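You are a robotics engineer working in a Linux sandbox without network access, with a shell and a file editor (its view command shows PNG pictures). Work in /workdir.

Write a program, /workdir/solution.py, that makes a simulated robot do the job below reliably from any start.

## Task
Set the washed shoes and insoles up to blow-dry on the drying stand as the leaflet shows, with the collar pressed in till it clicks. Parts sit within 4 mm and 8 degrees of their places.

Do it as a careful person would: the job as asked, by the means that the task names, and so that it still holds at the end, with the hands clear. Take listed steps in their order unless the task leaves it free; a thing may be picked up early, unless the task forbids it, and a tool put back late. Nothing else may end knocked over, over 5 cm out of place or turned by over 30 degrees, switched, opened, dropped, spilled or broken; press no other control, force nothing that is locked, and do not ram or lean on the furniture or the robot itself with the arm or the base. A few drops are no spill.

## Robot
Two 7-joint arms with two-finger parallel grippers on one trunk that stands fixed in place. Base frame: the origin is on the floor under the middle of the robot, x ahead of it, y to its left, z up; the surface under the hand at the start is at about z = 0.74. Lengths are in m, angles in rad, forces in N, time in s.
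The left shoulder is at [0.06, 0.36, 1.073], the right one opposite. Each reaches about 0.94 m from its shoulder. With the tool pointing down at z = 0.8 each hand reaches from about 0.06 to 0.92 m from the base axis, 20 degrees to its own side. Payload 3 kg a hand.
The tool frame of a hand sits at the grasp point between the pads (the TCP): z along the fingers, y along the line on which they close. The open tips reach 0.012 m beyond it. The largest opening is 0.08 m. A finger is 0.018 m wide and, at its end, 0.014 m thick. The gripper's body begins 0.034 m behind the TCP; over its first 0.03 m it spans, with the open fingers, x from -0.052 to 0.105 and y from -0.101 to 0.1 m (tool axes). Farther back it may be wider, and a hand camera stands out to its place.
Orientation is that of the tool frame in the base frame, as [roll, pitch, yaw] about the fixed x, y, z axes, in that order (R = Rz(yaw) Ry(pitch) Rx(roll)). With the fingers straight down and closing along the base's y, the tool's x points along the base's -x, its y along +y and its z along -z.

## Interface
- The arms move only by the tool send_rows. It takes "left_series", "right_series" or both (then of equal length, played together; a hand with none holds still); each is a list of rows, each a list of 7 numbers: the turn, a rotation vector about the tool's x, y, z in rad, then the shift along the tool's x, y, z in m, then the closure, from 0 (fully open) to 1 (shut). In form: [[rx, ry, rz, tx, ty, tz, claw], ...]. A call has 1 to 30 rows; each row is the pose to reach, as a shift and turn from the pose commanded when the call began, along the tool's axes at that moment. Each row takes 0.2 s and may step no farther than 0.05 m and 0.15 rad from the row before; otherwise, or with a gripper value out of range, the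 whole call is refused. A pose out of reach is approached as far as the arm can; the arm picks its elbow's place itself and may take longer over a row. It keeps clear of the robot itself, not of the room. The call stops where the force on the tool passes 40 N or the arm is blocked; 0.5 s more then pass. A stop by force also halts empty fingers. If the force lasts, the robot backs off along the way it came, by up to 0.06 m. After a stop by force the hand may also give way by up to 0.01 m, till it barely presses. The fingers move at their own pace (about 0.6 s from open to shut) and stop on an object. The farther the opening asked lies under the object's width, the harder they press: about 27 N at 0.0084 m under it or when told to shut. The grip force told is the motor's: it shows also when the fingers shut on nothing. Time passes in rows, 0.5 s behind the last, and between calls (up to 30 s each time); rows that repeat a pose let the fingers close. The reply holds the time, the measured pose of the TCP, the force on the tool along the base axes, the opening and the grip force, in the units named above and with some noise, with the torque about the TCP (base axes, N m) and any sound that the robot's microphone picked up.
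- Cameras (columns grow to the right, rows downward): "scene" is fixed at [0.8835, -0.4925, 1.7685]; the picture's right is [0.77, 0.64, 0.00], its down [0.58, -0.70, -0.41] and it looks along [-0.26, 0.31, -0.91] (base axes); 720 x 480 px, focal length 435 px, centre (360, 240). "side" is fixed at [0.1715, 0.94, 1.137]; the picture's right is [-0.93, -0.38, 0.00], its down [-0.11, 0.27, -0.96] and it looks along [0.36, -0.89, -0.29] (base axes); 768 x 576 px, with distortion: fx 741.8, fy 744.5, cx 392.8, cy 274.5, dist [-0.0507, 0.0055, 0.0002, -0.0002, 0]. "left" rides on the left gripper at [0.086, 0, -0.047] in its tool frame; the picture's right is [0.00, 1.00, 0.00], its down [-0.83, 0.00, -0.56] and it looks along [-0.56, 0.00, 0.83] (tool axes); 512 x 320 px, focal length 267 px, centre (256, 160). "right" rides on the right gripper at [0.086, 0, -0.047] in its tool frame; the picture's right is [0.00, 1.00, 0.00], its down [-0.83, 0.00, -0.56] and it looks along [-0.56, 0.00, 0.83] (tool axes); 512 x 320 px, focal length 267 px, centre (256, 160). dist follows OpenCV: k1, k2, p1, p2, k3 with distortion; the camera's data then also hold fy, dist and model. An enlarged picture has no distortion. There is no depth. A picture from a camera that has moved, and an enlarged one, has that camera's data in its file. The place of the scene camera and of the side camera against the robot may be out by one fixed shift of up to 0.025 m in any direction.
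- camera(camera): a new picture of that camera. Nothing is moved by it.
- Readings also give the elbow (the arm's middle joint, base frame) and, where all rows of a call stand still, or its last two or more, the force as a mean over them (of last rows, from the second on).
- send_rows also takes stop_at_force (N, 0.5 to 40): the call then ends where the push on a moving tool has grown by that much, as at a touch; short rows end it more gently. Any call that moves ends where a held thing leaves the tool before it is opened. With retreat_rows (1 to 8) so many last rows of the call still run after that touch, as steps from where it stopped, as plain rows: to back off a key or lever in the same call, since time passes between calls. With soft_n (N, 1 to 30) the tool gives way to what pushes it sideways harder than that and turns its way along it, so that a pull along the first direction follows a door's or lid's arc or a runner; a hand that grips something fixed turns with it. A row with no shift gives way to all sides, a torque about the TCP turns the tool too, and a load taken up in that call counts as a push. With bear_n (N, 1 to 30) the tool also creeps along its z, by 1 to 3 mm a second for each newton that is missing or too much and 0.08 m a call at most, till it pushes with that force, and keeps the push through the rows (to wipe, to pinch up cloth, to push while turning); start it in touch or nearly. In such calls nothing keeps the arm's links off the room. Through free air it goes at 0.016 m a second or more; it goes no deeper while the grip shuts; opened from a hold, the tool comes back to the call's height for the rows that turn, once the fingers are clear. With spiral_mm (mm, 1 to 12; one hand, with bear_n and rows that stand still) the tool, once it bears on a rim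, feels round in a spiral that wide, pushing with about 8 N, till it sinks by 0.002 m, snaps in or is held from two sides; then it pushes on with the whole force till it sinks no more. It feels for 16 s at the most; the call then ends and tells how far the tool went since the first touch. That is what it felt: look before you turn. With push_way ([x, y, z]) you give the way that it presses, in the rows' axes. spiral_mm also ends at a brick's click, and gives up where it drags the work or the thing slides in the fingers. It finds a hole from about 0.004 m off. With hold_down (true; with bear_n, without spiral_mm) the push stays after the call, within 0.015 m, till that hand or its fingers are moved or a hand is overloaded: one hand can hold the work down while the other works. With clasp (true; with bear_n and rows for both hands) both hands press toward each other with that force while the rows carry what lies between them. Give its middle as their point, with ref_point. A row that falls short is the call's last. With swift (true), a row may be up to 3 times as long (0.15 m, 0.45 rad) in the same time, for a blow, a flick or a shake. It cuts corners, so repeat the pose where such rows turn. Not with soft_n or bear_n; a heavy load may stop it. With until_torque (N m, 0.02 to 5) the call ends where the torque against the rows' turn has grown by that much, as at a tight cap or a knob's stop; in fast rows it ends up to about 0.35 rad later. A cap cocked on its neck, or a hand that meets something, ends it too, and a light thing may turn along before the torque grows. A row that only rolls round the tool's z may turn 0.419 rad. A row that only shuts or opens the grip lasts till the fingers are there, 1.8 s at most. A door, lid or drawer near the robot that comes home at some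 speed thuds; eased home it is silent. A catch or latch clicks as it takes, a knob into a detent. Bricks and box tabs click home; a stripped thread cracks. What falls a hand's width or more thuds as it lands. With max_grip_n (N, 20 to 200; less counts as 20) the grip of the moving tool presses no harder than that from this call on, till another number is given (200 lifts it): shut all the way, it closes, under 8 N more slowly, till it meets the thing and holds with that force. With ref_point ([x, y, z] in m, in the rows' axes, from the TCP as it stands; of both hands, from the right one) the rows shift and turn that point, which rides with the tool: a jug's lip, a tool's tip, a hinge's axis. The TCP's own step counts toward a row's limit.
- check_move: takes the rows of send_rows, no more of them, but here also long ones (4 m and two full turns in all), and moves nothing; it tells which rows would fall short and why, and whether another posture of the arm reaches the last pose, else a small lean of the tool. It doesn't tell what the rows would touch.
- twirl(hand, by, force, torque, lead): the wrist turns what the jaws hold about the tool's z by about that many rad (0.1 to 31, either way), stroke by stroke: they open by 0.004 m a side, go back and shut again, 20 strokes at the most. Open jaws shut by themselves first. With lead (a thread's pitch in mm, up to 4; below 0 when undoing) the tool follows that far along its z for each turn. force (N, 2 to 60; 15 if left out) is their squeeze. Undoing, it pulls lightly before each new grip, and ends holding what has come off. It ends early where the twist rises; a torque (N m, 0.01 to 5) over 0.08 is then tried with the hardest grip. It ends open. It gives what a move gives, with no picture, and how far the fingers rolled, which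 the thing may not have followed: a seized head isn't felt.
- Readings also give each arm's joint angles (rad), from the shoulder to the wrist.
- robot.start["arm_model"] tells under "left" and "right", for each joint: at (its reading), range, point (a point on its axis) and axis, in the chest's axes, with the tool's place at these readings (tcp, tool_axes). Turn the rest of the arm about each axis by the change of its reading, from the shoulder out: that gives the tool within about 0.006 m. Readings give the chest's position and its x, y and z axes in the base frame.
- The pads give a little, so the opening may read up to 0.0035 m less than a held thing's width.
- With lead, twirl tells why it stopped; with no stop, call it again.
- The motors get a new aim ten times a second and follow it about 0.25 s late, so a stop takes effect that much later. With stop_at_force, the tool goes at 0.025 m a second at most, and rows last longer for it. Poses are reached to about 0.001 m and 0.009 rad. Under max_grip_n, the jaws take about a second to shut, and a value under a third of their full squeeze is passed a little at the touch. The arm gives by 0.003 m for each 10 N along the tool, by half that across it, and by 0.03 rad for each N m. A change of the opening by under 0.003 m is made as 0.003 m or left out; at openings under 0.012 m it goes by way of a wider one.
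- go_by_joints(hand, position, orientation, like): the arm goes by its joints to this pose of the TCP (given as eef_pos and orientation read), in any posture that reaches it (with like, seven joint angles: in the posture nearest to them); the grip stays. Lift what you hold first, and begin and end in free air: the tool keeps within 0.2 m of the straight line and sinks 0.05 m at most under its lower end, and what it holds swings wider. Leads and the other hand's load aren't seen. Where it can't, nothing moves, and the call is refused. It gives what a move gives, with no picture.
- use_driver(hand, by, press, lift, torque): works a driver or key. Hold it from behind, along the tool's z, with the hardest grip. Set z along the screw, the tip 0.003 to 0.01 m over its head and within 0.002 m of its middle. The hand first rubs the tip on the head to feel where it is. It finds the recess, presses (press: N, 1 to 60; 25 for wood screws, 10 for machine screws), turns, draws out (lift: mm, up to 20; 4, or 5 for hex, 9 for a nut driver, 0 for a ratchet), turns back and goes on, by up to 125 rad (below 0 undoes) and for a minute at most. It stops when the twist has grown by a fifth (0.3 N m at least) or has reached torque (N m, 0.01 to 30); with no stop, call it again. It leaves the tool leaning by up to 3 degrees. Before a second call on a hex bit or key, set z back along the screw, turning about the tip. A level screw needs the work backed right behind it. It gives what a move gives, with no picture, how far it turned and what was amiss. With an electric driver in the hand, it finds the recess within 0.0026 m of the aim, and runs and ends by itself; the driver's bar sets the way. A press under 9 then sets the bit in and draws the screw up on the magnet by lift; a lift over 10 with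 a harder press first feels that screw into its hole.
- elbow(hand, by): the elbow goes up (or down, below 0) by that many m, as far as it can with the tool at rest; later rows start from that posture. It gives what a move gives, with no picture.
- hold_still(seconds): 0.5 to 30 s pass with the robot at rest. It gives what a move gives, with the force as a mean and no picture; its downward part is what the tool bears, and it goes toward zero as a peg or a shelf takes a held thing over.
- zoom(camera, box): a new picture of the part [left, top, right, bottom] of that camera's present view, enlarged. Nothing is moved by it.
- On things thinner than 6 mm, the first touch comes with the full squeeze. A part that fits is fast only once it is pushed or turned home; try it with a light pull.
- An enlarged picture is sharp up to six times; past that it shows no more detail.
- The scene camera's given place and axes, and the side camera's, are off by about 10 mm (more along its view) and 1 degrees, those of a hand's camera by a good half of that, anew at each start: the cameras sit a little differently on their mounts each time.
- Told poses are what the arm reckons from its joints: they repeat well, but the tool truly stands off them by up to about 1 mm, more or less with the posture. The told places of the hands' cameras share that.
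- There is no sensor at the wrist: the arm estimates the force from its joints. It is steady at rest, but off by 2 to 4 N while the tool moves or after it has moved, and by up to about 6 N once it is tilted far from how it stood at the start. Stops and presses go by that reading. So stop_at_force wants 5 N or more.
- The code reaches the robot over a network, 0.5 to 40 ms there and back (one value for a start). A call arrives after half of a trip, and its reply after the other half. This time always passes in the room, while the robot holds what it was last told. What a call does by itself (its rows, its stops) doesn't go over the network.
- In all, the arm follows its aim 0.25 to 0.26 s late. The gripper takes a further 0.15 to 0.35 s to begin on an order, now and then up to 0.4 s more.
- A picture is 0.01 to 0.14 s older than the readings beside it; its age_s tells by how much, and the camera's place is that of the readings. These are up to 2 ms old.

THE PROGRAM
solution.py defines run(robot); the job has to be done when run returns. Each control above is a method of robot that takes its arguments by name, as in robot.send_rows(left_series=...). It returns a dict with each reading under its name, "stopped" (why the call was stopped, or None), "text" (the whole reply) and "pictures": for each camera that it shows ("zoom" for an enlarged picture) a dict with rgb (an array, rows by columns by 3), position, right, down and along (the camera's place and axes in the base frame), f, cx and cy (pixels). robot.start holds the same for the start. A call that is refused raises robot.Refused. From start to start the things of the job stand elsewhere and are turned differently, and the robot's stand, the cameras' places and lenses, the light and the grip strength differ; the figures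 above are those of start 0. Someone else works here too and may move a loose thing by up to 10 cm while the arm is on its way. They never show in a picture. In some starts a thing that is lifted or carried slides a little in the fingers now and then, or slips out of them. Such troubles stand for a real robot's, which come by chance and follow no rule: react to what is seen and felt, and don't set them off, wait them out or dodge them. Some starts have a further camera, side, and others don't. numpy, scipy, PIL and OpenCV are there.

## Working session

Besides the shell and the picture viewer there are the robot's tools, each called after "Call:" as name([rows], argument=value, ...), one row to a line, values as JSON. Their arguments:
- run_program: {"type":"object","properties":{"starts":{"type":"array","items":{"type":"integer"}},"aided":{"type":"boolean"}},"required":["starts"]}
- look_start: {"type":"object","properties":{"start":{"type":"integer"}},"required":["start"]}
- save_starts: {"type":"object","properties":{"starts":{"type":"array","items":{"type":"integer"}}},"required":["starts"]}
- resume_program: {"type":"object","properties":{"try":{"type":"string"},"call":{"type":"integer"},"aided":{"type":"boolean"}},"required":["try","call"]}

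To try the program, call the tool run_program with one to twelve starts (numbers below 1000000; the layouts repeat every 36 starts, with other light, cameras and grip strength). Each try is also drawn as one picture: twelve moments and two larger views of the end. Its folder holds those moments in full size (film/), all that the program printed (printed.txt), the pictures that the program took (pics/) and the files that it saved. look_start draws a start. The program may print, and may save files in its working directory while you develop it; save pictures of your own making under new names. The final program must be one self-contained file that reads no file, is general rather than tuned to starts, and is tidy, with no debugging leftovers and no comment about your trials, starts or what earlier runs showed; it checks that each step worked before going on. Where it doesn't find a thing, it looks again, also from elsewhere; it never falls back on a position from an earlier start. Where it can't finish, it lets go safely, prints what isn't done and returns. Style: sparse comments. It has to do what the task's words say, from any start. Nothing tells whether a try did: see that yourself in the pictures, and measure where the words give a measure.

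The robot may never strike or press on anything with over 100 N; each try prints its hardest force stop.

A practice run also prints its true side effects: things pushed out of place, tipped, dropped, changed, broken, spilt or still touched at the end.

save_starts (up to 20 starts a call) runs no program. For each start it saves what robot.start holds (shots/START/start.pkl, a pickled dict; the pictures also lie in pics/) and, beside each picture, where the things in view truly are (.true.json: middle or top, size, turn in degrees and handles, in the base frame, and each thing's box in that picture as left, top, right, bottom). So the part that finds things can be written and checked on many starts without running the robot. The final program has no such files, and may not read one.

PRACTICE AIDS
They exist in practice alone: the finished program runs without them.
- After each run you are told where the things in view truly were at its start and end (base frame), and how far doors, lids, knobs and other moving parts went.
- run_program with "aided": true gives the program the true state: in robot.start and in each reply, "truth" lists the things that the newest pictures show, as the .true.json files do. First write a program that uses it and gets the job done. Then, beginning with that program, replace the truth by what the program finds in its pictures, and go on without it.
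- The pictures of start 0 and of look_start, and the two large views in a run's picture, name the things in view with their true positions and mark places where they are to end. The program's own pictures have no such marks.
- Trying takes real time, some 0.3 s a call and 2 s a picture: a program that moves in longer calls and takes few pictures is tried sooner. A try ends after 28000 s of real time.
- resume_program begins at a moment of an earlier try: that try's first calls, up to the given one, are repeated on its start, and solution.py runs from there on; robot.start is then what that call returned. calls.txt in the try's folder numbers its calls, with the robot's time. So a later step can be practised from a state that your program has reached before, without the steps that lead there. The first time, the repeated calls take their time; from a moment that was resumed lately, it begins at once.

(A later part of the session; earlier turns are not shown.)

```bash
cd /workdir && cat src/f_plan.py
```

```text
# ---------------------------------------------------------------- planning

SIDES = ('left', 'right')
STANDOFF = 85
PARK = {'left': shift(420, 500, 380) @ turn(z=-90) @ DOWN, 'right': shift(480, -400, 380) @ turn(z=-90) @ DOWN}


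def other_side(side):
    return SIDES[side == 'left']


def bulk(side, T):
    """Middles of balls of 62 mm radius that fill the arm from the hand to the elbow."""
    _, wrist, elbow, _ = posture(side, T)
    return np.vstack([apply(T, [(0, 0, -155), (0, 0, -207)]), np.linspace(wrist, elbow, 6)])


class Table:
    """The table fills a corner of the room: walls stand at its back and on its right.

    Until its edges are measured the walls count as near, and all below the height `clear` counts as taken.
    """
    DEPTH, WIDTH = 830, 1280

    def __init__(self):
        self.front, self.back, self.right, self.left, self.clear = 200, 1000, -510, 780, 265

    def measure(self, views):
        front, left = table_edges(views)
        if front is not None:
            self.front, self.back = front, front + self.DEPTH
        if left is not None:
            self.right, self.left = left - self.WIDTH, left

    def holds(self, points, margin=25):
        x, y = points[..., 0], points[..., 1]
        return (abs(2 * x - self.front - self.back) < self.back - self.front - 2 * margin) & (
            abs(2 * y - self.right - self.left) < self.left - self.right - 2 * margin)


class Room:
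    """What the hand, the wrist and a carried thing have to keep clear of."""

    def __init__(self, things, table, setbacks, hands=None):
        """setbacks lists the tool poses that have led to trouble, each with its hand.

        hands gives the pose and opening of each hand as an obstacle to the other; by default they are parked.
        """
        self.table, self.setbacks = table, setbacks
        self.parts = [(t.middle, t.mesh.radius, apply(t.T, t.mesh.cloud)) for t in things]
        self.tree = cKDTree(np.vstack([[(0, 0, -1e3)], *[part[2] for part in self.parts]]), balanced_tree=False)
        self.hands = hands or {side: (PARK[side], WIDE) for side in SIDES}
        self.balls = {side: bulk(side, T) for side, (T, _) in self.hands.items()}

    def to_other_arm(self, side, T, opening, balls):
        others, (there, width) = self.balls[other_side(side)], self.hands[other_side(side)]
        gap = min(cdist(balls, others).min() - 160, cdist(apply(T, hand_corners(opening)), others).min() - 62,
                  cdist(apply(there, hand_corners(width)), balls).min() - 62)
        if length(T[:3, 3] - there[:3, 3]) < 330:
            gap = min(gap, hand_gap(apply(inv(T) @ there, hand_mesh(round(width)).cloud[::3]), opening))
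        return gap

    def to_walls(self, points):
        table = self.table
        return min(table.back - points[:, 0].max(), points[:, 1].min() - table.right, points[:, 2].min() - table.clear)

    def to_things(self, points, limit=30):
        return min(limit, self.tree.query(points, distance_upper_bound=limit)[0].min())

    def gap(self, side, T, opening, load=None):
        """The least clearance, up to 30 mm, with the tool at T; load holds points in the tool frame."""
        balls = bulk(side, T)
        gap = min(self.to_walls(apply(T, hand_corners(opening))), self.to_walls(balls[2:]) - 62,
                  self.to_things(balls[2:], 92) - 62, balls[-1, 1] - self.table.right - 125,
                  self.to_other_arm(side, T, opening, balls))
        back, middle = inv(T), apply(T, (0, 0, -130))
        for centre, radius, points in self.parts:
            if gap > -5 and length(centre - middle) < radius + 215:
                gap = min(gap, hand_gap(apply(back, points), opening))
        if load is not None:
            points = apply(T, load)
            gap = min(gap, self.to_walls(points), self.to_things(points))
        return gap

    def route(self, arm, goal):
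        """The lowest clear way of the hand to the goal."""
        side, start, opening, load = arm.side, arm.T, max(arm.opening, arm.gap), arm.load
        leave, arrive = (min(15, self.gap(side, T, opening, load)) - 2 for T in (start, goal))

        def raised(T, height, inward):
            back = unit((SHOULDER[side] - T[:3, 3]) * (1, 1, 0))
            return shift(*(inward * back + max(height - T[2, 3], 0) * UP)) @ T

        def shortfall(legs, bound):
            worst = 0
            for poses, need in legs:
                if not np.isfinite(strain(side, np.array(poses))).all():
                    worst = max(worst, 3)
                if (posture(side, np.array(poses))[3] > 718).any():
                    worst = max(worst, 12)
                for T in poses:
                    if worst >= bound:
                        return worst
                    worst = max(worst, need - self.gap(side, T, opening, load))
            return worst

        ways = []
        if max(np.divide(apart(start, goal), (60, 20))) < 1:
            ways.append([(between(start, goal, 15, 6), min(leave, arrive))])
        exits = [start] if arm.held or leave > 12 else [start @ shift(z=-60), start]
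        low = min(start[2, 3], goal[2, 3])
        for rise, inward in sorted(itertools.product((0, 25, 50, 80, 120, 170, 240), (0, 50, 120)), key=sum):
            for out in exits:
                a, b = raised(out, low + rise, inward), raised(goal, low + rise, inward)
                ways.append([(between(start, out, 15, 6) + between(out, a, 22, 6), leave), (sweep(side, a, b), 22),
                             (between(b, goal, 22, 6), arrive)])
        best, least = None, 18
        for legs in ways:
            missing = shortfall(legs, least)
            if missing < least:
                best, least = [T for poses, _ in legs for T in poses], missing
            if least <= 0:
                break
        if best is None:
            raise Mishap(f'no clear way for the {side} hand')
        return best

    def doubt(self, side, T):
        """The cost of the tool poses' likeness to those that have led to trouble."""
        return sum(7 * np.exp(-(length((T - bad)[..., :3, 3]) / 60) ** 2 - ((T - bad)[..., :3, :3] ** 2).sum((-2, -1)) / 0.3)
                   for hand, bad in self.setbacks if hand == side)

    def toll(self, side, T, opening, closed):
        """The cost of the tight spots when the hand comes to T along its fingers and lifts from there."""
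        ways = [(T @ shift(z=-back), opening) for back in (0, 20, 50, STANDOFF)]
        ways += [(shift(z=rise) @ T, closed) for rise in (25, 55)]
        strains, gap = strain(side, np.array([way[0] for way in ways])), 30
        for where, width in ways:
            gap = min(gap, self.gap(side, where, width))
            if gap < 0.6 or np.isinf(strains).any():
                return np.inf
        return excess(11, gap, 3) + strains.max() - strains[0] + self.doubt(side, T)

    def viewpoint(self, side, target, distance, heading=None, slopes=(32, 44, 56), rate=None):
        """An easy and clear tool pose from which the hand's camera looks at the target, and its cost.

        rate, if given, tells what a tool pose adds to the cost.
        """
        tries = list(itertools.product(range(0, 360, 15), slopes, (1, 1.2, 1.5)))
        poses = np.array([turn(y=slope - 55.8, z=yaw) @ DOWN for yaw, slope, _ in tries])
        for T, (_, _, far) in zip(poses, tries):
            T[:3, 3] = target - apply(T @ CAMERA, (0, 0, far * distance))
        yaws, slopes, fars = np.transpose(tries)
        costs = strain(side, poses) + self.doubt(side, poses) + 8 * (fars - 1) + (slopes - slopes.min()) / 24
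        if heading is not None:
            costs += (wrap(np.radians(yaws - heading)) / 0.3) ** 2
        for k in np.flatnonzero(np.isfinite(costs)) if rate else ():
            costs[k] += rate(poses[k])
        for k in np.argsort(costs):
            if np.isfinite(costs[k]) and self.gap(side, poses[k], WIDE) > 25:
                return costs[k], poses[k]
        return np.inf, None


class Stop:
    """A place where a thing can be taken up or put down, as the poses that it may have there and their costs.

    After rate, costs holds a lower bound for each pose, hand and grasp; check makes the best of them exact.
    """

    def __init__(self, kind, poses, costs=0, seat=None, base=None):
        self.kind, self.seat, self.base = kind, seat, base
        self.poses = (np.array(poses)[:, None] @ kind.twins).reshape(-1, 4, 4)
        self.extra = np.repeat(np.zeros(len(poses)) + costs, len(kind.twins))

    def rate(self, holds):
        tools = self.poses[:, None] @ np.array([g.T for g in holds])
        fine = (tools[..., 2, :3] @ hand_corners(60).T).min(-1) + tools[..., 2, 3] > 1
        fine &= [not (g.spare and self.seat) for g in holds]
        self.holds, self.checked = holds, {}
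        self.costs = np.full((len(self.poses), 2, len(holds)), np.inf)
        for k, side in enumerate(SIDES):
            self.costs[:, k][fine] = strain(side, tools[fine])
        self.costs += self.extra[:, None, None]

    def check(self, room, side, g, taking):
        """Adds the clearance to the cost of the best pose for this hand and grasp; False if that was done before."""
        k = self.costs[:, side, g].argmin()
        if (k, side, g) in self.checked:
            return False
        grasp = self.holds[g]
        T, narrow = self.poses[k] @ grasp.T, grasp.width + 7
        toll, opening = room.toll(SIDES[side], T, grasp.opening, grasp.width), grasp.opening
        if toll > 1:
            toll, opening = min((toll, opening), (room.toll(SIDES[side], T, narrow, grasp.width) + 1 + taking, narrow))
        self.costs[k, side, g] += toll
        self.checked[k, side, g] = opening
        return True

    def choice(self, side, g):
        """The thing's pose and the opening of the fingers."""
        k = self.costs[:, side, g].argmin()
        return self.poses[k], self.checked[k, side, g]


class InHand(Stop):
    """Where a chain begins if a hand has the thing already, in the last of the holds."""

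    def __init__(self, arm):
        self.side = SIDES.index(arm.side)

    def rate(self, holds):
        self.costs = np.full((1, 2, len(holds)), np.inf)
        self.costs[0, self.side, -1] = 0

    def check(self, *_):
        return False


class Handover(Stop):
    """Where a chain begins if one hand takes the thing from the source and passes it to the other."""
    TURNS = np.array([turn(z=yaw) @ turn(y=tilt) @ turn(z=spin) @ DOWN for yaw in range(0, 360, 20)
                      for tilt in (20, 40, 60, 80, 95) for spin in range(0, 360, 30)])
    SPOTS = sorted(itertools.product((500,), (0, -120, 120), (200, 300)), key=lambda s: abs(s[1]) + 3 * s[2])

    def __init__(self, kind, source):
        self.kind, self.source = kind, source

    def rate(self, holds):
        self.source.rate(holds)
        self.holds, self.checked = holds, {}
        tools = np.array([g.T for g in holds])
        self.takers = [k for k, g in enumerate(holds) if not g.spare]
        facing = np.einsum('gi,tli->gtl', tools[:, :3, 2], (self.kind.twins[:, None] @ tools[self.takers])[..., :3, 2])
        self.pairs = np.where(facing < 0.3, 22 + 3 * facing, np.inf) + np.array([g.cost for g in holds])[:, None, None]
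        self.pairs = np.stack([self.pairs, self.pairs])
        self.costs = np.full((len(self.kind.twins), 2, len(holds)), np.inf)
        for side in (0, 1):
            self.costs[:, side, self.takers] = self.totals(side).min(0)

    def totals(self, side):
        """The costs by the giver's grasp, the twin and the taker's grasp."""
        return self.source.costs[:, 1 - side].min(0)[:, None, None] + self.pairs[side]

    def best(self, side, g):
        totals = self.totals(side)[..., self.takers.index(g)]
        return np.unravel_index(totals.argmin(), totals.shape)

    def check(self, room, side, g, _):
        pick, twin = self.best(side, g)
        if not self.source.check(room, 1 - side, pick, True):
            if (side, pick, twin, g) in self.checked:
                return False
            cost, self.checked[side, pick, twin, g] = self.meeting(room, side, self.holds[pick], twin, self.holds[g])
            self.pairs[side, pick, twin, self.takers.index(g)] += cost
        self.costs[:, side, self.takers] = self.totals(side).min(0)
        return True

    def meeting(self, room, side, pick, twin, grasp):
        """The cost of passing the thing between these grasps, and the giver's pose for it."""
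        giver, taker = SIDES[1 - side], SIDES[side]
        relative, gap = inv(pick.T) @ self.kind.twins[twin] @ grasp.T, 30
        for own, other in ((0, 0), (0, 25), (25, 0), (0, 55), (55, 0)):
            T = shift(z=other) @ inv(relative) @ shift(z=-own)
            gap = min(gap, hand_gap(apply(T, hand_mesh(round(pick.opening)).cloud[::3]), grasp.opening))
            if gap < 6:
                return np.inf, None
        for spot in self.SPOTS:
            poses = shift(*spot) @ self.TURNS
            ways = [(giver, poses), (giver, poses @ shift(z=-STANDOFF)),
                    (taker, poses @ relative), (taker, poses @ relative @ shift(z=-STANDOFF))]
            costs = sum(strain(arm, T) + excess(T[:, 2, 2], -0.5, 0.4) + room.doubt(arm, T) for arm, T in ways) / 2
            for k in np.argsort(costs)[:25]:
                if np.isfinite(costs[k]) and all(room.gap(arm, T[k], WIDE) > 25 for arm, T in ways) and cdist(
                        bulk(giver, poses[k])[1:], bulk(taker, poses[k] @ relative)[1:]).min() > 230:
                    return costs[k] + excess(16, gap, 3), poses[k]
        return np.inf, None

    def choice(self, side, g):
        """The giver's grasp and pose, and the twin that the taker goes by."""
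        pick, twin = self.best(side, g)
        return pick, self.checked[side, pick, twin, g], self.kind.twins[twin]


def cheapest(room, holds, stops, bound):
    """The best chain of up to three carries from the first stop to the second, as its cost and its carries.

    A carry is (from, to, side, grasp). Clearances are worked out only for chains that look best.
    """
    for stop in stops:
        stop.rate(holds)
    prices = np.tile([12 + g.cost for g in holds], 2)
    least = np.array([stop.costs.min(0).ravel() for stop in stops])
    legs = np.array([(least + row + prices).min(1) for row in least])
    np.fill_diagonal(legs, 0)
    while True:
        onward = legs.copy()
        onward[1:, 0] = np.inf
        totals = onward[0][:, None] + onward + onward[:, 1]
        a, b = np.unravel_index(totals.argmin(), totals.shape)
        if not totals[a, b] < bound:
            return np.inf, []
        chain = list(dict.fromkeys([0, a, b, 1]))
        carries = [(m, n, *divmod((least[m] + least[n] + prices).argmin(), len(holds)))
                   for m, n in zip(chain, chain[1:])]
        for m, side, g in sorted((m, side, g) for *ends, side, g in carries for m in ends):
            if stops[m].check(room, side, g, m == 0):
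                least[m] = stops[m].costs.min(0).ravel()
                legs[m] = legs[:, m] = (least + least[m] + prices).min(1)
                legs[m, m] = 0
                break
        else:
            return totals[a, b], [(stops[m], stops[n], side, g) for m, n, side, g in carries]
```

```bash
cd /workdir && sed -n 1,330p src/g_job.py
```

```text
# ---------------------------------------------------------------- knowing where things are

NARROWING = (6, 4, 2.5, 1.5, 1, 1)
NEAR = (14, 25)
ROUGHLY = (7, 14)
NUDGES = np.array([(0, 5), (0, -5), (5, 0), (-5, 0), (7, 7), (7, -7), (-7, 7), (-7, -7)])


class Scene:
    """The arms, the things on the table and the ways to keep track of them.

    built_in holds the seats of the parts that later ones cover; they are known by the stand's place.
    """

    def __init__(self, robot):
        self.arms = {side: Arm(robot, side) for side in SIDES}
        self.table, self.things, self.built_in = Table(), [], {}
        self.setbacks, self.aim = [], None
        for side, arm in self.arms.items():
            arm.partner = self.arms[other_side(side)]

    def all(self, kind):
        return [thing for thing in self.things if thing.kind is kind]

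    def others(self, *things):
        return [other for other in self.things if other not in things]

    def held(self):
        return [arm.held for arm in self.arms.values() if arm.held]

    def missing(self):
        return [kind for kind in KINDS if len(self.all(kind)) < kind.count]

    def room(self, *without):
        return Room(self.others(*without), self.table, self.setbacks)

    def present(self, *without):
        """The room with the arms where they are now."""
        hands = {side: (arm.T, arm.gap) for side, arm in self.arms.items()}
        return Room(self.others(*without), self.table, self.setbacks, hands)

    @property
    def stand(self):
        return self.all(STAND)[0]

    def sitter(self, seat, leeway):
        """The thing that rests within the leeway (mm, degrees) of the seat, if any."""
        home = self.stand.T @ seat.local @ seat.sag
        for thing in self.others(*self.held()):
            if thing.kind is seat.kind and np.less(seat.kind.misfit(thing.T, home), leeway).all():
                return thing

    def go(self, arm, T):
        """Takes the hand to T in stretches and sets the elbow right between them, the more often the nearer the wall."""
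        room = self.present(arm.held)
        poses = room.route(arm, T)
        while True:
            elbows = posture(arm.side, np.array([arm.T, *poses[:10]]))[2]
            stretch = int(np.clip((elbows[:, 1].min() - self.table.right - 100) / 12, 3, 10))
            if abs(arm.joints[2]) > 0.035 * stretch and room.gap(arm.side, arm.T, arm.gap, arm.load) > 16:
                arm.unwind()
            if not poses:
                return
            stretch = 3 if abs(arm.joints[2]) > 0.5 else stretch
            arm.follow(poses[:stretch])
            poses = poses[stretch:]

    def go_look(self, arm, T):
        """Takes an empty hand as far towards a viewpoint as it gets."""
        arm.opening = WIDE
        try:
            self.go(arm, T)
        except Slip:
            raise
        except Mishap as mishap:
            log('LOOK', mishap)
            self.setbacks.append((arm.side, T))
            self.back_off(arm)

    def back_off(self, arm):
        """Draws an empty hand gently out of whatever it is in."""
        if not arm.held and self.present().gap(arm.side, arm.T, WIDE) < 12:
            back = arm.T @ shift(z=-50)
            arm.play(between(arm.T, back if back[2, 3] > arm.T[2, 3] else shift(z=20) @ back, 12, 6), stop_at_force=15)

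    def park(self, arm):
        if apart(arm.T, PARK[arm.side])[0] > 20:
            self.go(arm, PARK[arm.side])

    def use(self, side):
        self.park(self.arms[side].partner)
        return self.arms[side]

    def views(self, side, spots, distance, headings=(None,)):
        """Pictures of those spots that the hand can get a look at."""
        arm, views = self.use(side), []
        for spot, heading in itertools.product(spots, headings):
            T = self.room().viewpoint(side, np.array(spot, float), distance, heading)[1]
            if T is not None:
                self.go_look(arm, T)
                views.append(arm.picture())
        return views

    def overview(self, side, offset=0):
        sign = 1 if side == 'left' else -1
        spots = [(x + offset, sign * (y + offset), 0) for x, y in ((470, 130), (820, 130), (820, 400), (470, 400))]
        return self.views(side, spots, 430)

    def glances(self, spot, distance=300):
        """Pictures of the spot from three sides, by the empty hand that gets there best."""
        options = []
        for side in SIDES:
            cost, T = self.room().viewpoint(side, spot, distance)
            if T is not None and not self.arms[side].held:
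                options.append((cost + length(T[:3, 3] - self.arms[side].T[:3, 3]) / 300, side, heading_of(T @ DOWN)))
        if not options:
            return []
        _, side, yaw = min(options)
        return self.views(side, [spot], distance, yaw + np.array([-65, 0, 65]))

    def survey(self):
        """Measures the table, finds the things and sets the hands' cameras right."""
        views, arms = [], list(self.arms.values())
        for arm in arms:
            own = self.overview(arm.side)
            arm.white = white_of(own)
            locate_fingers(arm, own)
            if arm.side == 'left':
                self.table.measure(own)
            views += own
        self.find(views, (LEAFLET, STAND))
        if self.all(STAND):
            calibrate(arms, [self.stand], views, (8, 6, 4, 3, 2))
        self.find(views)
        self.seek(views, False)
        self.table.clear = 0
        for side, headings in (('right', (-50, 20, 90)), ('left', (-90, -20, 50))):
            views += self.views(side, [self.stand.middle], 330, headings)
        calibrate(arms, [self.stand], views, (6, 4, 3))
        for arm in arms:
            locate_fingers(arm, views)
        calibrate(arms, self.things, views, (6, 4, 2.5, 1.5, 1.5))

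    def sightings(self, clues, kind, fallen):
        """The best guesses at one more thing of the kind, with their scores."""
        found = [clues.search(kind)] if fallen or kind is not INSOLE else []
        for rack in self.all(RACK) if kind is INSOLE else ():
            found += clues.racked(rack, [y for y in (-20, 20) if all(
                length(apply(rack.T, (0, y, 41)) - insole.middle) > 15 for insole in self.all(INSOLE))])
        for holder in self.all(HOLDER) if kind is DRYER else ():
            found.append(clues.choose(kind, holder.T @ IN_HOLDER.local @ SPINS))
        if fallen and kind.candidates:
            if self.all(STAND):
                seats = np.array([self.stand.T @ seat.local @ seat.sag for seat in SEATS if seat.kind is kind])
                found += [clues.refine(Thing(kind, T @ alike)) for T in seats for alike in kind.alike]
            score, thing = clues.search(kind, True)
            found.append((score - 0.15, thing))
        return found

    def find(self, views, kinds=KINDS, fallen=False):
        """Adds the missing things that the views show."""
        clues = Clues(views, self.others(*self.held()), self.table)
        for kind in kinds:
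            misses = 0
            while kind in self.missing() and misses < 2:
                score, thing = max(self.sightings(clues, kind, fallen), key=first, default=(0, None))
                log('find', kind.name, round(score, 2), thing and six(thing.T))
                if score < kind.needs:
                    misses += 1
                else:
                    self.things.append(thing)
                    clues.add(thing)

    def seek(self, views, fallen=True):
        """Looks over the whole table, and again from other places, as long as something is missing."""
        for offset in (-40, 50, 0):
            if not self.missing():
                return
            for side in SIDES:
                if not self.arms[side].held:
                    views = views[-10:] + self.overview(side, offset)
            self.find(views, fallen=fallen or not offset)
        if self.missing():
            raise Stuck(f'the {self.missing()[0].name} cannot be found')

    def track(self, thing, views, spread=None):
        """Fits the thing anew, with whatever is seated on it, and returns the share of its outline that is found."""
        riders = {self.sitter(seat, NEAR) for seat in SEATS} - {None} if thing.kind is STAND else ()
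        before, level = thing.T, thing.level
        if spread is None:
            spread = SLIDING if thing.spread is LOOSE and len(views) < 2 else thing.spread

        def attempt(start, handicap=0):
            thing.T = start
            return fit(thing, views, self.others(thing), NARROWING, spread) - handicap, thing.T

        best = max((attempt(before @ alike) for alike in thing.kind.alike), key=first)
        start = best[1]
        for nudge in NUDGES * np.sign(spread[:2]):
            if best[0] < 0.88 and nudge.any():
                best = max(best, attempt(level @ shift(*nudge) @ inv(level) @ start, 0.05), key=first)
        found, thing.T = best
        for rider in riders:
            rider.T = thing.T @ inv(before) @ rider.T
        return found

    def update(self, views):
        """Corrects the things that the views show well and forgets those that are gone."""
        for thing in self.others(*self.held(), *self.all(LEAFLET), *self.built_in):
            spots, others = apply(thing.T, thing.kind.marks[0]), self.others(thing)
            good = [view for view in views if length(view.T[:3, 3] - thing.middle) < 520
                    and view.project(spots)[1].mean() > 0.6 and len(view.outline(thing, others)[0]) > 25]
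            if len(good) > 1 and self.track(thing, good) < 0.42:
                self.things.remove(thing)

    def review(self, spot):
        """Takes a fresh look around the spot and finds whatever is no longer where it was."""
        views = self.glances(spot)
        self.update(views)
        if self.missing():
            known = list(self.things)
            self.table.clear = 90 if self.all(LEAFLET) else 265
            self.find(views, fallen=True)
            self.seek(views)
            self.table.clear = 0
            for thing in self.others(*known):
                self.things.remove(thing)
                self.find(self.glances(thing.middle, 150 + thing.mesh.radius), [thing.kind], True)
            for thing, seat in self.built_in.items() if self.all(STAND) else ():
                thing.T = self.stand.T @ seat.local


# ---------------------------------------------------------------- the job

class Job(Scene):
    def __init__(self, robot):
        super().__init__(robot)
        self.tries, self.done, self.clicked = dict.fromkeys(SEATS, 0), set(), False

    def filled(self, seat):
        """Whether the seat holds its thing. What was found right once is allowed a wider error of measurement."""
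        if seat.kind is COLLAR:
            return self.clicked and bool(self.sitter(seat, ROUGHLY))
        if self.sitter(seat, seat.leeway * (1.3 if seat in self.done else 1)):
            self.done.add(seat)
            return True
        self.done.discard(seat)
        return False

    def next_seats(self):
        """The open seats of the first step that isn't finished; after several tries a rough fit has to do."""
        steps = ([seat for seat in seats if not (self.filled(seat) or self.tries[seat] > 3 and self.sitter(seat, ROUGHLY))]
                 for seats in STEPS)
        return next(filter(None, steps), [])

    def free_spots(self, thing, room):
        """Up to four places in the middle of the table that have room for the thing."""
        spots, chosen = itertools.product(range(420, 700, 45), range(-360, 361, 45)), []
        for spot in sorted(spots, key=lambda s: abs(s[0] - 540) + abs(s[1])):
            if len(chosen) < 4 and all(length(np.subtract(spot, other)) > 120 for other in chosen):
                if room.to_things([(*spot, 15)], 200) > thing.mesh.radius + 25:
                    chosen.append(spot)
        return chosen

    def stations(self, thing, room):
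        """Places where the thing can be put down to be taken anew."""
        kind, stops = thing.kind, []
        if kind is INSOLE:
            rack = self.all(RACK)[0]
            return [Stop(kind, [rack.T @ seat.local @ twin], 0, seat, rack) for seat in IN_RACK for twin in RACK.twins
                    if room.to_things(apply(rack.T @ seat.local, [(0, 0, 35)])) > 10]
        yaws = (0,) if kind.round else range(0, 360 // len(kind.twins), 30)
        for spot, yaw, rest in itertools.product(self.free_spots(thing, room), yaws, kind.rests):
            T = turn(z=yaw) @ rest
            stops.append(Stop(kind, [shift(*(spot - apply(T, thing.mesh.centre)[:2])) @ T]))
        if kind is DRYER:
            stops += [Stop(kind, [base.T @ seat.local @ shift(z=z) @ spin for z in (0, 8, 16)], (0, 1, 2), seat, base)
                      for base, seat in ((self.all(HOLDER)[0], IN_HOLDER), (self.stand, IN_COLLAR)) for spin in SPINS]
        return stops

    def goal(self, seat):
        home = self.stand.T @ seat.local
        if seat.kind is not INSOLE:
            return Stop(seat.kind, [home], seat=seat, base=self.stand)
        leans = span(21, 3)
        sunk = np.minimum(20, 2.1 / np.tan(np.radians(abs(leans) + 0.01)))
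        return Stop(INSOLE, [home @ shift(z=20 - d / 2) @ turn(x=a) @ shift(z=-d / 2) for a, d in zip(leans, sunk)],
                    (leans / 5) ** 2, seat, self.stand)

    def plan(self, thing, goal, *without):
        """The cost and the carries: direct if that is easy, else by way of a station or of the other hand."""
        kind, room, source, own = thing.kind, self.room(thing, *without), Stop(thing.kind, [thing.T]), []
        if thing.on_edge:
            leans = span(15, 3)
            source = Stop(kind, [thing.level @ shift(z=10) @ turn(x=a) @ shift(z=-10) for a in leans], (leans / 3) ** 2)
        for arm in self.arms.values():
            if arm.held:
                source, own = InHand(arm), [Grasp(arm.grip, arm.grasp.width, 8, 0, arm.grasp.spare)]
        best = cheapest(room, kind.holds() + own, [source, goal], np.inf)
        for enough, spare, start in ((28, False, source), (50, True, source), (50, True, Handover(kind, source))):
            if best[0] > enough:
                stops = [start, goal, *self.stations(thing, room)]
                best = min(best, cheapest(room, kind.holds(spare) + own, stops, best[0]), key=first)
        return best

    def watch(self, arm, thing, both=False):
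        """Fits the thing to a close picture of one hand or of both, and raises Mishap if it isn't there."""
        views = [hand.picture(thing) for hand in (arm, arm.partner)[:1 + both]]
        spread, least = ((4 * both, 3, 0, 0.1, 0, 0.03), 0.3) if thing.on_edge else (None, 0.5)
        if self.track(thing, views, spread) < least:
            raise Mishap(f'the {thing.kind.name} is not where it was', thing)

    def take(self, arm, thing, where, grasp, opening):
        """Grips the thing as if it lay at where; False if it has moved so far that a new plan is needed."""
        def frame():
            return thing.level if thing.on_edge else thing.T

        seen_as, T = inv(frame()) @ where, where @ grasp.T
        self.aim, arm.opening = (arm.side, T), opening
        self.go(arm, T @ shift(z=-STANDOFF))
        for look in range(6):
            self.watch(arm, thing)
            before, T = T, frame() @ seen_as @ grasp.T
            if np.greater(apart(T, where @ grasp.T), (8, 8)).any():
                return False
            arm.line(T @ shift(z=-45 if look else -55))
            if look and np.less(apart(T, before), (2.5, 3)).all():
                break
```

```bash
cd /workdir && sed -n 331,620p src/g_job.py
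```

```text
        self.grip(arm, thing, T, grasp)
        return True

    def grip(self, arm, thing, T, grasp):
        """Goes in along the fingers to T, shuts them and checks the hold."""
        opening, upright = arm.opening, thing.T[2, 2] > 0.9999 and thing.kind is not INSOLE
        arm.settle(T @ shift(z=-45))
        stopped = arm.feel(T, 9)
        if apply(T, hand_corners(opening))[:, 2].min() < 2.5:
            stopped = stopped or arm.feel(shift(z=-4) @ T, 6)
            arm.settle(shift(z=0.7) @ arm.T if stopped else T)
        if apart(arm.T, T)[0] > 3.5:
            raise Mishap(f'the hand met something on its way to the {thing.kind.name}', thing)
        grip = grasp.T @ shift(z=(inv(T) @ arm.T)[2, 3])
        arm.open(0)
        arm.held, arm.grasp, arm.grip, arm.seen = thing, grasp, grip, None
        if not arm.grips(grasp) or abs(arm.gap - grasp.width) > 6 or self.check_grip(arm) < 0.3:
            arm.held = None
            arm.open(opening)
            raise Mishap(f'the {thing.kind.name} is not well between the fingers', thing)
        if upright and np.less(apart(arm.grip, grip), (4, 4)).all():
            arm.grip = grip

    def check_grip(self, arm):
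        """Measures how the held thing sits in the fingers and returns the share of its outline that is found.

        After the first time only a clear slide counts.
        """
        thing, view, others = arm.held, arm.picture(arm.held), self.others(arm.held)
        edge_on = thing.kind is INSOLE and arm.grasp.width < 6
        spread = (0, 1, 0, 0, 0, 0) if edge_on else (2, 1, 2, 0.01, 0.06, 0.01)

        def attempt(start, spread):
            thing.T = start
            return fit(thing, [view], others, NARROWING, spread, arm.T), inv(thing.T) @ arm.T

        if arm.seen is None or edge_on:
            found, arm.grip = attempt(arm.T @ inv(arm.grip), spread)
            arm.seen = arm.grip
        else:
            found = attempt(arm.T @ inv(arm.seen), np.zeros(6))[0]
            better, seen = max((attempt(shift(z=-drop) @ arm.T @ turn(y=tilt) @ inv(arm.seen), spread)
                                for drop in (0, 6, 12, 18) for tilt in (0, -10, 10, -20, 20)), key=first)
            log('regrip', round(found, 2), round(better, 2), six(inv(seen) @ arm.seen))
            if better > found + 0.08 and np.greater(apart(inv(seen), inv(arm.seen)), (2, 3)).any():
                found, arm.grip, arm.seen = better, arm.grip @ inv(arm.seen) @ seen, seen
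                log('ADOPT')
        thing.T = arm.T @ inv(arm.grip)
        return found

    def call_helper(self, arm):
        """Brings the other hand to where it sees the face of the held insole; False if that fails."""
        helper, thing, room = arm.partner, arm.held, self.present()
        rim = apply(inv(arm.grip), thing.mesh.hull)

        def rate(T):
            eye = apply(inv(arm.T) @ T, CAMERA[:3, 3])
            hidden = hand_mesh(round(arm.gap)).hides(eye, rim).mean()
            crowded = max(110 - room.to_other_arm(helper.side, T, WIDE, bulk(helper.side, T)), 0)
            return 40 * hidden + 30 * (1 - abs(unit(eye)[1])) ** 2 + (crowded / 25) ** 2

        T = room.viewpoint(helper.side, thing.middle - 15 * UP, 340, slopes=(20, 32, 44), rate=rate)[1]
        if T is not None:
            self.go_look(helper, T)
        return T is not None and apart(helper.T, T)[0] < 80

    def look_across(self, arm):
        """Measures with the other hand how an insole sits in the fingers; its own hand sees it only edge on."""
        thing, view, fits = arm.held, arm.partner.picture(arm.held, 30), []
        start, frame = thing.T, pose(thing.T[:3, :3], arm.T[:3, 3])
        for z, tilt, x in itertools.product((0, -9, -18, 9), (0, -9, 9, -18, 18), (0, -9, 9)):
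            thing.T = frame @ shift(x, 0, z) @ turn(y=tilt) @ inv(frame) @ start
            fits.append((fit(thing, [view], self.others(thing), NARROWING, (9, 1, 9, 0, 0.2, 0), frame), thing.T))
            if fits[-1][0] > 0.85:
                break
        found, T = max(fits, key=first)
        thing.T = T @ shift(y=(inv(T) @ start)[1, 3]) if found > 0.65 else start
        arm.grip = inv(thing.T) @ arm.T
        log('across', len(fits), round(found, 2), six(inv(frame) @ thing.T @ inv(start) @ frame), truth_of(thing))

    def hand_over(self, giver, where, twin, grasp):
        """Brings the held thing to where the other hand can take it with that grasp, and passes it on."""
        thing, taker = giver.held, giver.partner
        self.aim = giver.side, where
        self.lift(giver)
        self.go(giver, where)
        self.check_grip(giver)
        self.aim, taker.opening = (taker.side, thing.T @ twin @ grasp.T), grasp.opening
        self.go(taker, thing.T @ twin @ grasp.T @ shift(z=-STANDOFF))
        self.check_grip(giver)
        self.grip(taker, thing, thing.T @ twin @ grasp.T, grasp)
        giver.held = None
        giver.open(giver.grasp.opening)
        giver.line(giver.T @ shift(z=-STANDOFF), 12)
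        self.park(giver)

    def check_base(self, arm, base):
        """Corrects the base's place as far as the hand's camera shows it."""
        if base:
            view = arm.picture()
            shown = len(view.outline(base, self.others(base))[0])
            log('base shown', shown)
            if shown > 80 and self.track(base, [view], (2, 2, 0, 0, 0, 0.006)) < 0.45:
                raise Mishap(f'the {base.kind.name} is not where it was', base)

    def lift(self, arm):
        if arm.held.mesh.lowest(arm.held.T) < 70:
            arm.line(shift(z=35) @ arm.T, 8)

    def put(self, arm, stop, where, opening):
        """Carries the held thing to where, seats it and lets go."""
        thing, seat, base = arm.held, stop.seat, stop.base
        local = inv(base.T) @ where if base else None
        short = max(local[2, 3] - seat.local[2, 3], 0) if seat else 0
        depth = seat.depth - short if seat else 0
        way = where[:3, 2] if depth else UP

        def above(height):
            return shift(*(height * way)) @ (base.T @ local if base else where) @ arm.grip

        def left():
            return dot(arm.T[:3, 3] - above(0)[:3, 3], way)

        def check_room():
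            if self.room(thing).gap(arm.side, above(0), arm.gap) < -2 or np.isinf(strain(arm.side, above(0))):
                raise Mishap(f'the {thing.kind.name} has turned too far in the fingers')

        def measure():
            self.check_grip(arm)
            if watched:
                self.look_across(arm)
            check_room()

        def bear(force, **options):
            reply = arm.play([arm.T] * 8, bear_n=force, push_way=(-way @ arm.T[:3, :3]).tolist(), **options)
            self.clicked |= thing.kind is COLLAR and 'snap' in reply['text']

        self.aim = arm.side, above(0)
        check_room()
        in_place = np.less(apart(thing.T, where), NEAR).all() and left() < 4
        if in_place:
            arm.settle(shift(z=2) @ arm.T)
        else:
            self.lift(arm)
            self.go(arm, above(depth + 35))
        watched = thing.kind is INSOLE and self.call_helper(arm)
        for height in (2,) if in_place else (depth + 12, depth + (12 if thing.kind is INSOLE else 5)):
            self.check_base(arm, base)
            measure()
            arm.settle(above(height))
        arm.feel(above(0 if short > 1 else -3), 7)
        log('touch: left', round(left(), 1))
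        if left() > 3:
            measure()
        if depth and left() > 5:
            bear(9, soft_n=5)
            log('bear: left', round(left(), 1), 'off', six(inv(above(left())) @ arm.T))
        if depth and left() > 5 and thing.kind is not INSOLE:
            bear(9, spiral_mm=3)
            log('spiral: left', round(left(), 1), 'off', six(inv(above(left())) @ arm.T))
        if left() > (6 if depth else 9):
            arm.line(above(depth + 20), 8)
            raise Mishap(f'the {thing.kind.name} does not go down into its place')
        if seat and seat.push > 7:
            bear(seat.push)
        if seat and thing.kind is COLLAR and not self.clicked:
            bear(30)
        log('put: left', round(left(), 1))
        arm.held, thing.T = None, base.T @ seat.local @ turn(z=heading_of(local)) @ seat.sag if base else where
        arm.open(min(opening, arm.gap + 12))
        arm.line(arm.T @ shift(z=-STANDOFF), 12)
        self.check_base(arm, base)
        self.watch(arm, thing, watched)
        if base: log('placed', six(inv(base.T @ seat.local @ seat.sag) @ thing.T), np.round(thing.kind.misfit(thing.T, base.T @ seat.local @ seat.sag), 1), truth_of(thing))

    def bring(self, seats):
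        """Takes one step towards filling one of the seats."""
        kind = seats[0].kind
        for seat in SEATS[:SEATS.index(seats[0])]:
            if seat.kind in (JOINER, CARTRIDGE) and seat.kind is not kind:
                self.built_in[self.sitter(seat, ROUGHLY)] = seat
        settled = [self.sitter(seat, ROUGHLY) for seat in SEATS if seat.kind is kind and seat not in seats]
        things = self.held() or [thing for thing in self.all(kind) if thing not in settled]
        seat = max(seats, key=lambda seat: (self.stand.T @ seat.local)[0, 3])
        for thing in list(things):
            spot = apply(inv(self.stand.T), thing.middle)
            if (abs(spot[:2]) < (170, 115)).all():
                things, seat = [thing], min(seats, key=lambda seat: length(seat.local[:3, 3] - spot))
        cost, carries, thing = min([(*self.plan(thing, self.goal(seat)), thing) for thing in things], key=first)
        log('plan', kind.name, round(cost, 1), len(carries), carries and type(carries[0][0]).__name__)
        if cost > 50 and self.sitter(seat, ROUGHLY):
            self.tries[seat] += 4
            return
        if not carries:
            for arm in self.arms.values():
                if arm.held:
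                    self.set_down(arm)
            raise Mishap(f'there is no way to bring the {kind.name} to its place', thing)
        source, stop, side, g = carries[0]
        passing, taking = isinstance(source, Handover), (source, side, g)
        if passing:
            pick, meeting, twin = source.choice(side, g)
            taking = source.source, 1 - side, pick
        arm = self.use(SIDES[taking[1]])
        if not arm.held:
            where, opening = taking[0].choice(*taking[1:])
            if not self.take(arm, thing, where, stop.holds[taking[2]], opening):
                return
        if passing:
            self.hand_over(arm, meeting, twin, stop.holds[g])
        else:
            self.tries[seat] += stop.seat is seat
            self.put(arm, stop, *stop.choice(side, g))

    def recover(self, mishap):
        """Backs away and takes stock."""
        thing = mishap.thing
        if self.aim and not isinstance(mishap, Slip):
            self.setbacks.append(self.aim)
        spot = (thing.middle if thing else self.aim[1][:3, 3]) * (1, 1, 0)
        for arm in self.arms.values():
            self.back_off(arm)
        if thing in self.others(*self.held()):
            self.things.remove(thing)
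        if self.missing() or not self.held():
            self.review(spot)

    def work(self):
        self.survey()
        trouble, checked, failures = None, False, 0
        for _ in range(90):
            try:
                if trouble or self.missing():
                    mishap, trouble = trouble or Mishap('something is missing'), None
                    self.recover(mishap)
                elif self.next_seats():
                    checked = False
                    self.bring(self.next_seats())
                    failures = 0
                elif not checked:
                    self.review(self.stand.middle)
                    checked = True
                else:
                    return
            except Mishap as mishap:
                log('MISHAP', mishap)
                trouble, failures = mishap, failures + 1
                if failures > 10:
                    raise Stuck(str(mishap)) from mishap

    def set_down(self, arm):
        """Lowers the held thing as it is, on a free spot if there is one, and lets go."""
        thing = arm.held
        for spot in self.free_spots(thing, self.room(thing))[:1]:
            with contextlib.suppress(Mishap):
                self.lift(arm)
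                self.go(arm, shift(*(spot - thing.middle[:2]), 60 - thing.mesh.lowest(thing.T)) @ arm.T)
        for _ in range(4):
            if not arm.held or arm.feel(shift(z=-100) @ arm.T, 7):
                break
        arm.held = None
        arm.open(arm.gap + 14)
        self.back_off(arm)

    def finish(self):
        """Gets the hands empty and clear, and tells what isn't done."""
        for arm in sorted(self.arms.values(), key=lambda arm: arm.T[2, 3]):
            with contextlib.suppress(Mishap, arm.robot.Refused):
                if arm.held:
                    self.set_down(arm)
                self.park(arm)
        undone = [seat.kind.name for seat in SEATS if not (self.all(STAND) and self.filled(seat))]
        print('Not in place: ' + ', '.join(undone) if undone else 'All parts are in place.')
        for seat in SEATS:
            t = self.sitter(seat, (30, 40)); log('END', seat.kind.name, t and np.round(seat.kind.misfit(t.T, self.stand.T @ seat.local @ seat.sag), 1))


def run(robot):
    job = Job(robot)
    try:
        job.work()
    except (Mishap, Stuck, robot.Refused) as reason:
        print(f'Cannot go on: {reason}')
    job.finish()
```

```bash
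cd /workdir && cat src/z_dev.py; cat tools/sum.sh; cat tools/off.py tools/state.py; ls tmp | head -80
```

```text
# ---------------------------------------------------------------- development only
import pickle, time, traceback, warnings; warnings.filterwarnings('ignore')
np.set_printoptions(suppress=True, precision=2, linewidth=200)
NAMES = {'drying stand': STAND, 'leaflet': LEAFLET, 'wooden insole holder': RACK, 'wooden dryer holder': HOLDER,
         'washed green shoe': SHOE, 'washed insole': INSOLE, 'pipe joiner': JOINER, 'air spout': SPOUT,
         'scent cartridge': CARTRIDGE, 'dryer collar': COLLAR, 'travel hair dryer': DRYER}
FUMBLE = []
DEV = dict(n=0, t=0, truth={}, views=[])
LOG = open('log.txt', 'w') if __name__ != 'solution' else None
def log(*a): print('[%d %.0fs]' % (DEV['n'], DEV['t']), *a, file=LOG, flush=True)
def six(T):
    return np.r_[T[:3, 3], Rotation.from_matrix(T[:3, :3]).as_euler('xyz', degrees=True)].round(1)
def truth_of(thing):
    c = [(np.array(t['centre']) * 1000 - TABLE, t) for t in DEV.get('now') or [] if NAMES.get(t['name']) is thing.kind]
    if not c: return ''
    p, t = min(c, key=lambda c: length(c[0] - thing.middle))
    return 'truth-est %s tilt %s/%.0f' % (((p - thing.middle) @ thing.T[:3, :3]).round(1), t['tilt'], np.degrees(np.arccos(min(1, thing.T[2, 2]))))
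class Spy:
    def __init__(s, robot):
        s.robot, s.start, s.Refused = robot, robot.start, robot.Refused
        s.note(robot.start)
    def note(s, r):
        DEV['t'] = r.get('time', DEV['t'])
        if r.get('truth') and r.get('pictures'):
            job = DEV.get('job')
            for t in r['truth']:
                c = np.array(t['centre']) * 1000 - TABLE
                mine = [length(th.middle - c) for th in job.all(NAMES.get(t['name']))] if job else []
                key = (t['name'], tuple(c.round(-1)))
                if mine and min(mine) > 8 and key not in DEV['truth']:
                    DEV['truth'][key] = 1; log('TRUTH off', t['name'], round(min(mine), 1), c, t['yaw'], t['tilt'])
            DEV['now'] = r['truth']; DEV.setdefault('alltruth', []).extend(r['truth'])
    def __getattr__(s, name):
        def call(**kw):
            DEV['n'] += 1
            try: r = getattr(s.robot, name)(**kw)
            except s.Refused as e: log('REFUSED', name, str(e)[:200]); raise
            s.note(r)
            opts = {k: v for k, v in kw.items() if 'series' not in k}
            if name == 'send_rows':
                side = 'left' if 'left_series' in kw else 'right'
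                snd = [l for l in r['text'].split('\n') if 'sound' in l.lower() or 'heard' in l.lower()]
                if 'spiral_mm' in kw: log('  SPIRAL', [l for l in r['text'].split('\n') if not l.startswith(('left', 'right', 'time', 'chest', 'truth'))][:4])
                if r['stopped'] or 'bear_n' in kw or snd:
                    log('  rows', {k: v for k, v in opts.items() if k != 'push_way'}, 'F', np.array(r[side + '_contact_force']), 'gap', r[side + '_finger_gap'], 'STOP', (r['stopped'] or '').replace('the force on the tool changed by as much as was asked; the commanded pose now lies on the row', 'FORCE#').split('#')[0][:250], snd)
                if not r['stopped'] and 'short' in r['text']: log('  SHORT', [l[:300] for l in r['text'].split('\n') if 'short' in l])
                if False:
                    DEV['shown'] = 1; log({k: v for k, v in r.items() if k not in ('truth', 'pictures', 'arm_model') and 'left' not in k and 'right' not in k and k != 'text'}); log(r['text'][:300])
            if name == 'elbow': log('  elbow', kw['hand'], r['stopped'], DEV.get('q' + kw['hand']), '->', np.array(r[kw['hand'] + '_joint angles']), r['text'][:100].split('\n')[0])
            if name == 'go_by_joints':
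                log('  unwind', kw['hand'], r['stopped'], DEV.get('q' + kw['hand']), '->', np.array(r[kw['hand'] + '_joint angles']), 'off %.1f' % length(1e3 * (np.array(r[kw['hand'] + '_eef_pos']) - kw['position'])))
            for sd in SIDES:
                if sd + '_joint angles' in r:
                    DEV['q' + sd] = q = np.array(r[sd + '_joint angles']); DEV['drift'] = max(DEV.get('drift', 0), abs(q[2]))
            return r
        return call
_fit = fit
def fit(thing, views, others, reaches, spread, frame=None):
    before = thing.T.copy()
    q = _fit(thing, views, others, reaches, spread, frame)
    if reaches is not NARROWING: return q
    quiet = frame is not None and (thing.kind is INSOLE and spread[0] == 9 or any(a.held is thing and a.seen is not None for a in DEV['job'].arms.values()))
    if quiet and q < DEV.get(('q', DEV['n']), 0): return q
    DEV['q', DEV['n']] = q
    if frame is None:
        key = ('f', DEV['n'], id(thing))
        if q < DEV.get(key, -1) + 0.05: return q
        DEV[key] = q
    if frame is None: log(' fit', thing.kind.name, len(views), 'q %.2f' % q, six(thing.T), 'moved %.1f %.1f' % apart(before, thing.T))
    elif not quiet: log(' grip', thing.kind.name, 'q %.2f' % q, 'delta', six(inv(frame) @ thing.T @ inv(before) @ frame))
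    if len(views) == 1:
        v = views[0]; im = cv2.convertScaleAbs(v.rgb[..., ::-1], alpha=1.2)
        for u in v.project(v.outline(thing, others)[0])[0]: cv2.circle(im, tuple(int(x) for x in (u - 0.5) * 16), 8, (0, 0, 255), -1, cv2.LINE_AA, 4)
        cv2.imwrite('fit_%03d_%s.jpg' % (DEV['n'], thing.kind.name[:6].strip()), im)
    return q
_cal = calibrate
def calibrate(arms, things, views, reaches):
    t0 = time.process_time(); before = [t.T.copy() for t in things]
    _cal(arms, things, views, reaches)
    log('mounts', {a.side: np.r_[a.mount[:3, 3], np.degrees(untwist(a.mount)[3:])] for a in arms}, 'cpu %.1f' % (time.process_time() - t0))
    for t, b in zip(things, before):
      if max(apart(b, t.T)) > 2.5: log('   ', t.kind.name, six(t.T), 'moved %.1f %.1f' % apart(b, t.T))
_pic = Arm.picture
def picture(s, *a):
    v = _pic(s, *a); job = DEV['job']
    DEV['views'].append(dict(n=DEV['n'], side=s.side, T=s.T, gap=s.gap, mount=s.mount, white=s.white, f=v.f, cx=v.centre[0], cy=v.centre[1],
                             png=cv2.imencode('.png', v.rgb)[1].tobytes(), truth=DEV.get('now'),
                             things=[(t.kind.name, t.T.copy(), t is s.held) for t in job.things]))
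    return v
Arm.picture = picture
_init = Job.__init__
def init(s, robot):
    _init(s, robot); DEV['job'] = s
Job.__init__ = init
_open = Arm.open
def open_(s, o):
    _open(s, o); log('  open', s.side, round(o, 1), '-> gap', round(s.gap, 1), 'F', s.force, 'q', s.joints)
Arm.open = open_
_take = Job.take
def take(s, arm, thing, where, grasp, opening):
    log('TAKE', arm.side, thing.kind.name, 'grasp', six(grasp.T @ DOWN), 'opening', opening, 'tool', six(where @ grasp.T @ DOWN))
    return _take(s, arm, thing, where, grasp, opening)
Job.take = take
_put = Job.put
def put(s, arm, stop, where, opening):
    log('PUT', six(where), 'tool', six(where @ arm.grip @ DOWN), 'F', arm.force)
    th = arm.held
    if th.kind.name in FUMBLE and stop.seat in SEATS:
        FUMBLE.remove(th.kind.name); rng = np.random.default_rng(int(1e3 * abs(th.T[0, 3])))
        s.lift(arm); room = s.room(th)
        for k in range(300):
            spot = np.r_[th.middle[:2] + rng.uniform() * (s.stand.middle - th.middle)[:2] + rng.normal(size=2) * (30 + k / 2), 0]
            R = twist(np.r_[0, 0, 0, unit(np.r_[rng.normal(size=2), 0]) * np.radians(rng.uniform(35, 70))]) @ pose(th.T[:3, :3], 0)
            R[:3, 3] = spot - R[:3, :3] @ th.mesh.centre; R[2, 3] += 45 - th.mesh.lowest(R)
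            if s.table.holds(spot, 110) and room.to_things([spot + 15 * UP], 200) > th.mesh.radius + 10 and room.toll(arm.side, R @ arm.grip, 80, 80) < 3 and strain(arm.side, R @ arm.grip) < 3: break
        s.go(arm, R @ arm.grip); arm.held = None; arm.open(80); arm.line(arm.T @ shift(z=-60))
        raise Slip('FUMBLED ' + th.kind.name, th)
    _put(s, arm, stop, where, opening)
Job.put = put
_run = run
def run(robot):
    t0 = time.time()
    try: _run(Spy(robot))
    except Exception: log(traceback.format_exc()); print(traceback.format_exc()[-120:])
    if 'truth' in robot.start:
        T = {}
        for t in robot.camera(camera='scene')['truth'] + DEV.get('now', []): T.setdefault((t['name'], tuple(t['centre'])), t)
        T = list(T.values()); st = [t for t in T if NAMES[t['name']] is STAND]; out = []
        if st:
            B = shift(*(np.array(st[0]['centre']) * 1000 - TABLE - (0, 0, 21))) @ turn(z=st[0]['yaw'])
            for seat in SEATS:
                H = B @ seat.local; want = apply(H, seat.kind.mesh.centre)
                c = [(length(np.array(t['centre']) * 1000 - TABLE - want), k) for k, t in enumerate(T) if NAMES[t['name']] is seat.kind]
                if c:
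                    d, k = min(c); t = T[k]; n = 180 if seat.kind is CARTRIDGE else 360
                    dy = 0 if seat.kind.round else (t['yaw'] - st[0]['yaw'] + n / 2) % n - n / 2
                    out.append('%s %.1f/%d/%d' % (seat.kind.name[:3], d, dy, t['tilt']))
                    log('TRUE', seat.kind.name, ((np.array(t['centre']) * 1000 - TABLE - want) @ B[:3, :3]).round(1), dy, t['tilt'])
                else: out.append(seat.kind.name[:3] + ' ?')
        print(' '.join(out)); log('TRUE', ' '.join(out))
    pickle.dump(DEV['views'], open('views.pkl', 'wb'))
    print('real %.0f robot %.0f calls %d q3 %.2f' % (time.time() - t0, DEV['t'], DEV['n'], DEV['drift']))
#!/bin/bash
# short summary of runs
for d in /workdir/runs/$1*; do echo "== $(basename $d) $(tail -1 $d/printed.txt)"; grep -E "MISHAP|LOOK|REFUSED|Error|Stuck|thud|ADOPT|plan .* ([3-9][0-9]\.|inf)" $d/log.txt | cut -c1-${2:-130} | head -${3:-12}; done
import sys; sys.path.insert(0,'/workdir')
import pickle,warnings; warnings.filterwarnings('ignore')
import solution as S
from solution import *
S.log=lambda *a: print(*a)
BYNAME={k.name:k for k in NAMES.values()}
class FArm: pass
def load(run,sel=lambda d:True,mount='last'):
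    D=pickle.load(open(f'/workdir/runs/{run}/views.pkl','rb')); arms={}
    for side in SIDES:
        a=arms[side]=FArm(); a.side=side; a.held=None
        ms=[d['mount'] for d in D if d['side']==side]; a.mount=ms[-1] if mount=='last' and ms else np.eye(4)
    for side in SIDES:
        p=arms[side].partner=FArm(); p.T=shift(z=-5000); p.gap=80
    V=[]
    for i,d in enumerate(D):
        d['i']=i
        if not sel(d): continue
        a=arms[d['side']]; a.T=d['T']; a.gap=d['gap']
        v=View(a,dict(rgb=cv2.imdecode(np.frombuffer(d['png'],np.uint8),1),f=d['f'],cx=d['cx'],cy=d['cy'])); v.d=d; V.append(v)
    return arms,V
def things_of(v): return [Thing(BYNAME[n],T.copy()) for n,T,h in v.d['things']]
from tools.off import *
def job_at(run, i=-1):
    D=pickle.load(open(f'/workdir/runs/{run}/views.pkl','rb')); d=D[i]
    job=Job.__new__(Job); job.things=[Thing(BYNAME[n],T.copy()) for n,T,h in d['things']]
    job.table=Table(); job.table.clear=0
    arms,V=load(run,lambda d:d['i']<4,None)
    locate_fingers(arms['left'],V); arms['left'].white=white_of(V); job.table.measure(V)
    job.arms=arms; job.tries=dict.fromkeys(SEATS,0); job.clicked=True; job.done=set(); job.setbacks=[]
    for a in arms.values(): a.T=PARK[a.side]; a.opening=a.gap=80
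    return job
a.png
b.png
back.py
c.png
cm.py
col.pkl
col.py
data1.pkl
data1.pkl.cal
det.py
dl.py
dp.py
drift.py
e.py
e1.py
e2.py
e3.py
e4.py
e5.py
e6.py
e7.py
e8.py
exp.py
exp_f.py
fall.py
ff.py
ff2.py
fp.py
fq.py
fq2.py
fq3.py
fs.py
fs2.py
hard.png
hard.py
hard2.py
hard_1_18_car.pkl
hard_1_19_car.pkl
hard_1_26_car.pkl
hard_1_28_car.pkl
hard_1_31_car.pkl
hard_1_34_car.pkl
hard_1_35_dry.pkl
hard_1_36_car.pkl
hard_1_38_car.pkl
hard_1_38_dry.pkl
hard_1_3_car.pkl
hard_1_3_dry.pkl
hard_1_41_car.pkl
hard_1_48_spo.pkl
hard_1_6_dry.pkl
hard_1_8_car.pkl
hard_2_20_dry.pkl
hard_2_46_car.pkl
ip.py
l0.txt
l2.txt
l3.txt
l4.txt
lf.py
lf2.py
m.jpg
m.png
mos.py
pr.py
rk.py
sc0.png
sc1.png
sc10.png
sc11.png
sc2.png
sc3.png
sc4.png
sc5.png
sc6.png
sc7.png
sc8.png
sc9.png
shoe.npy
shoe.py
```

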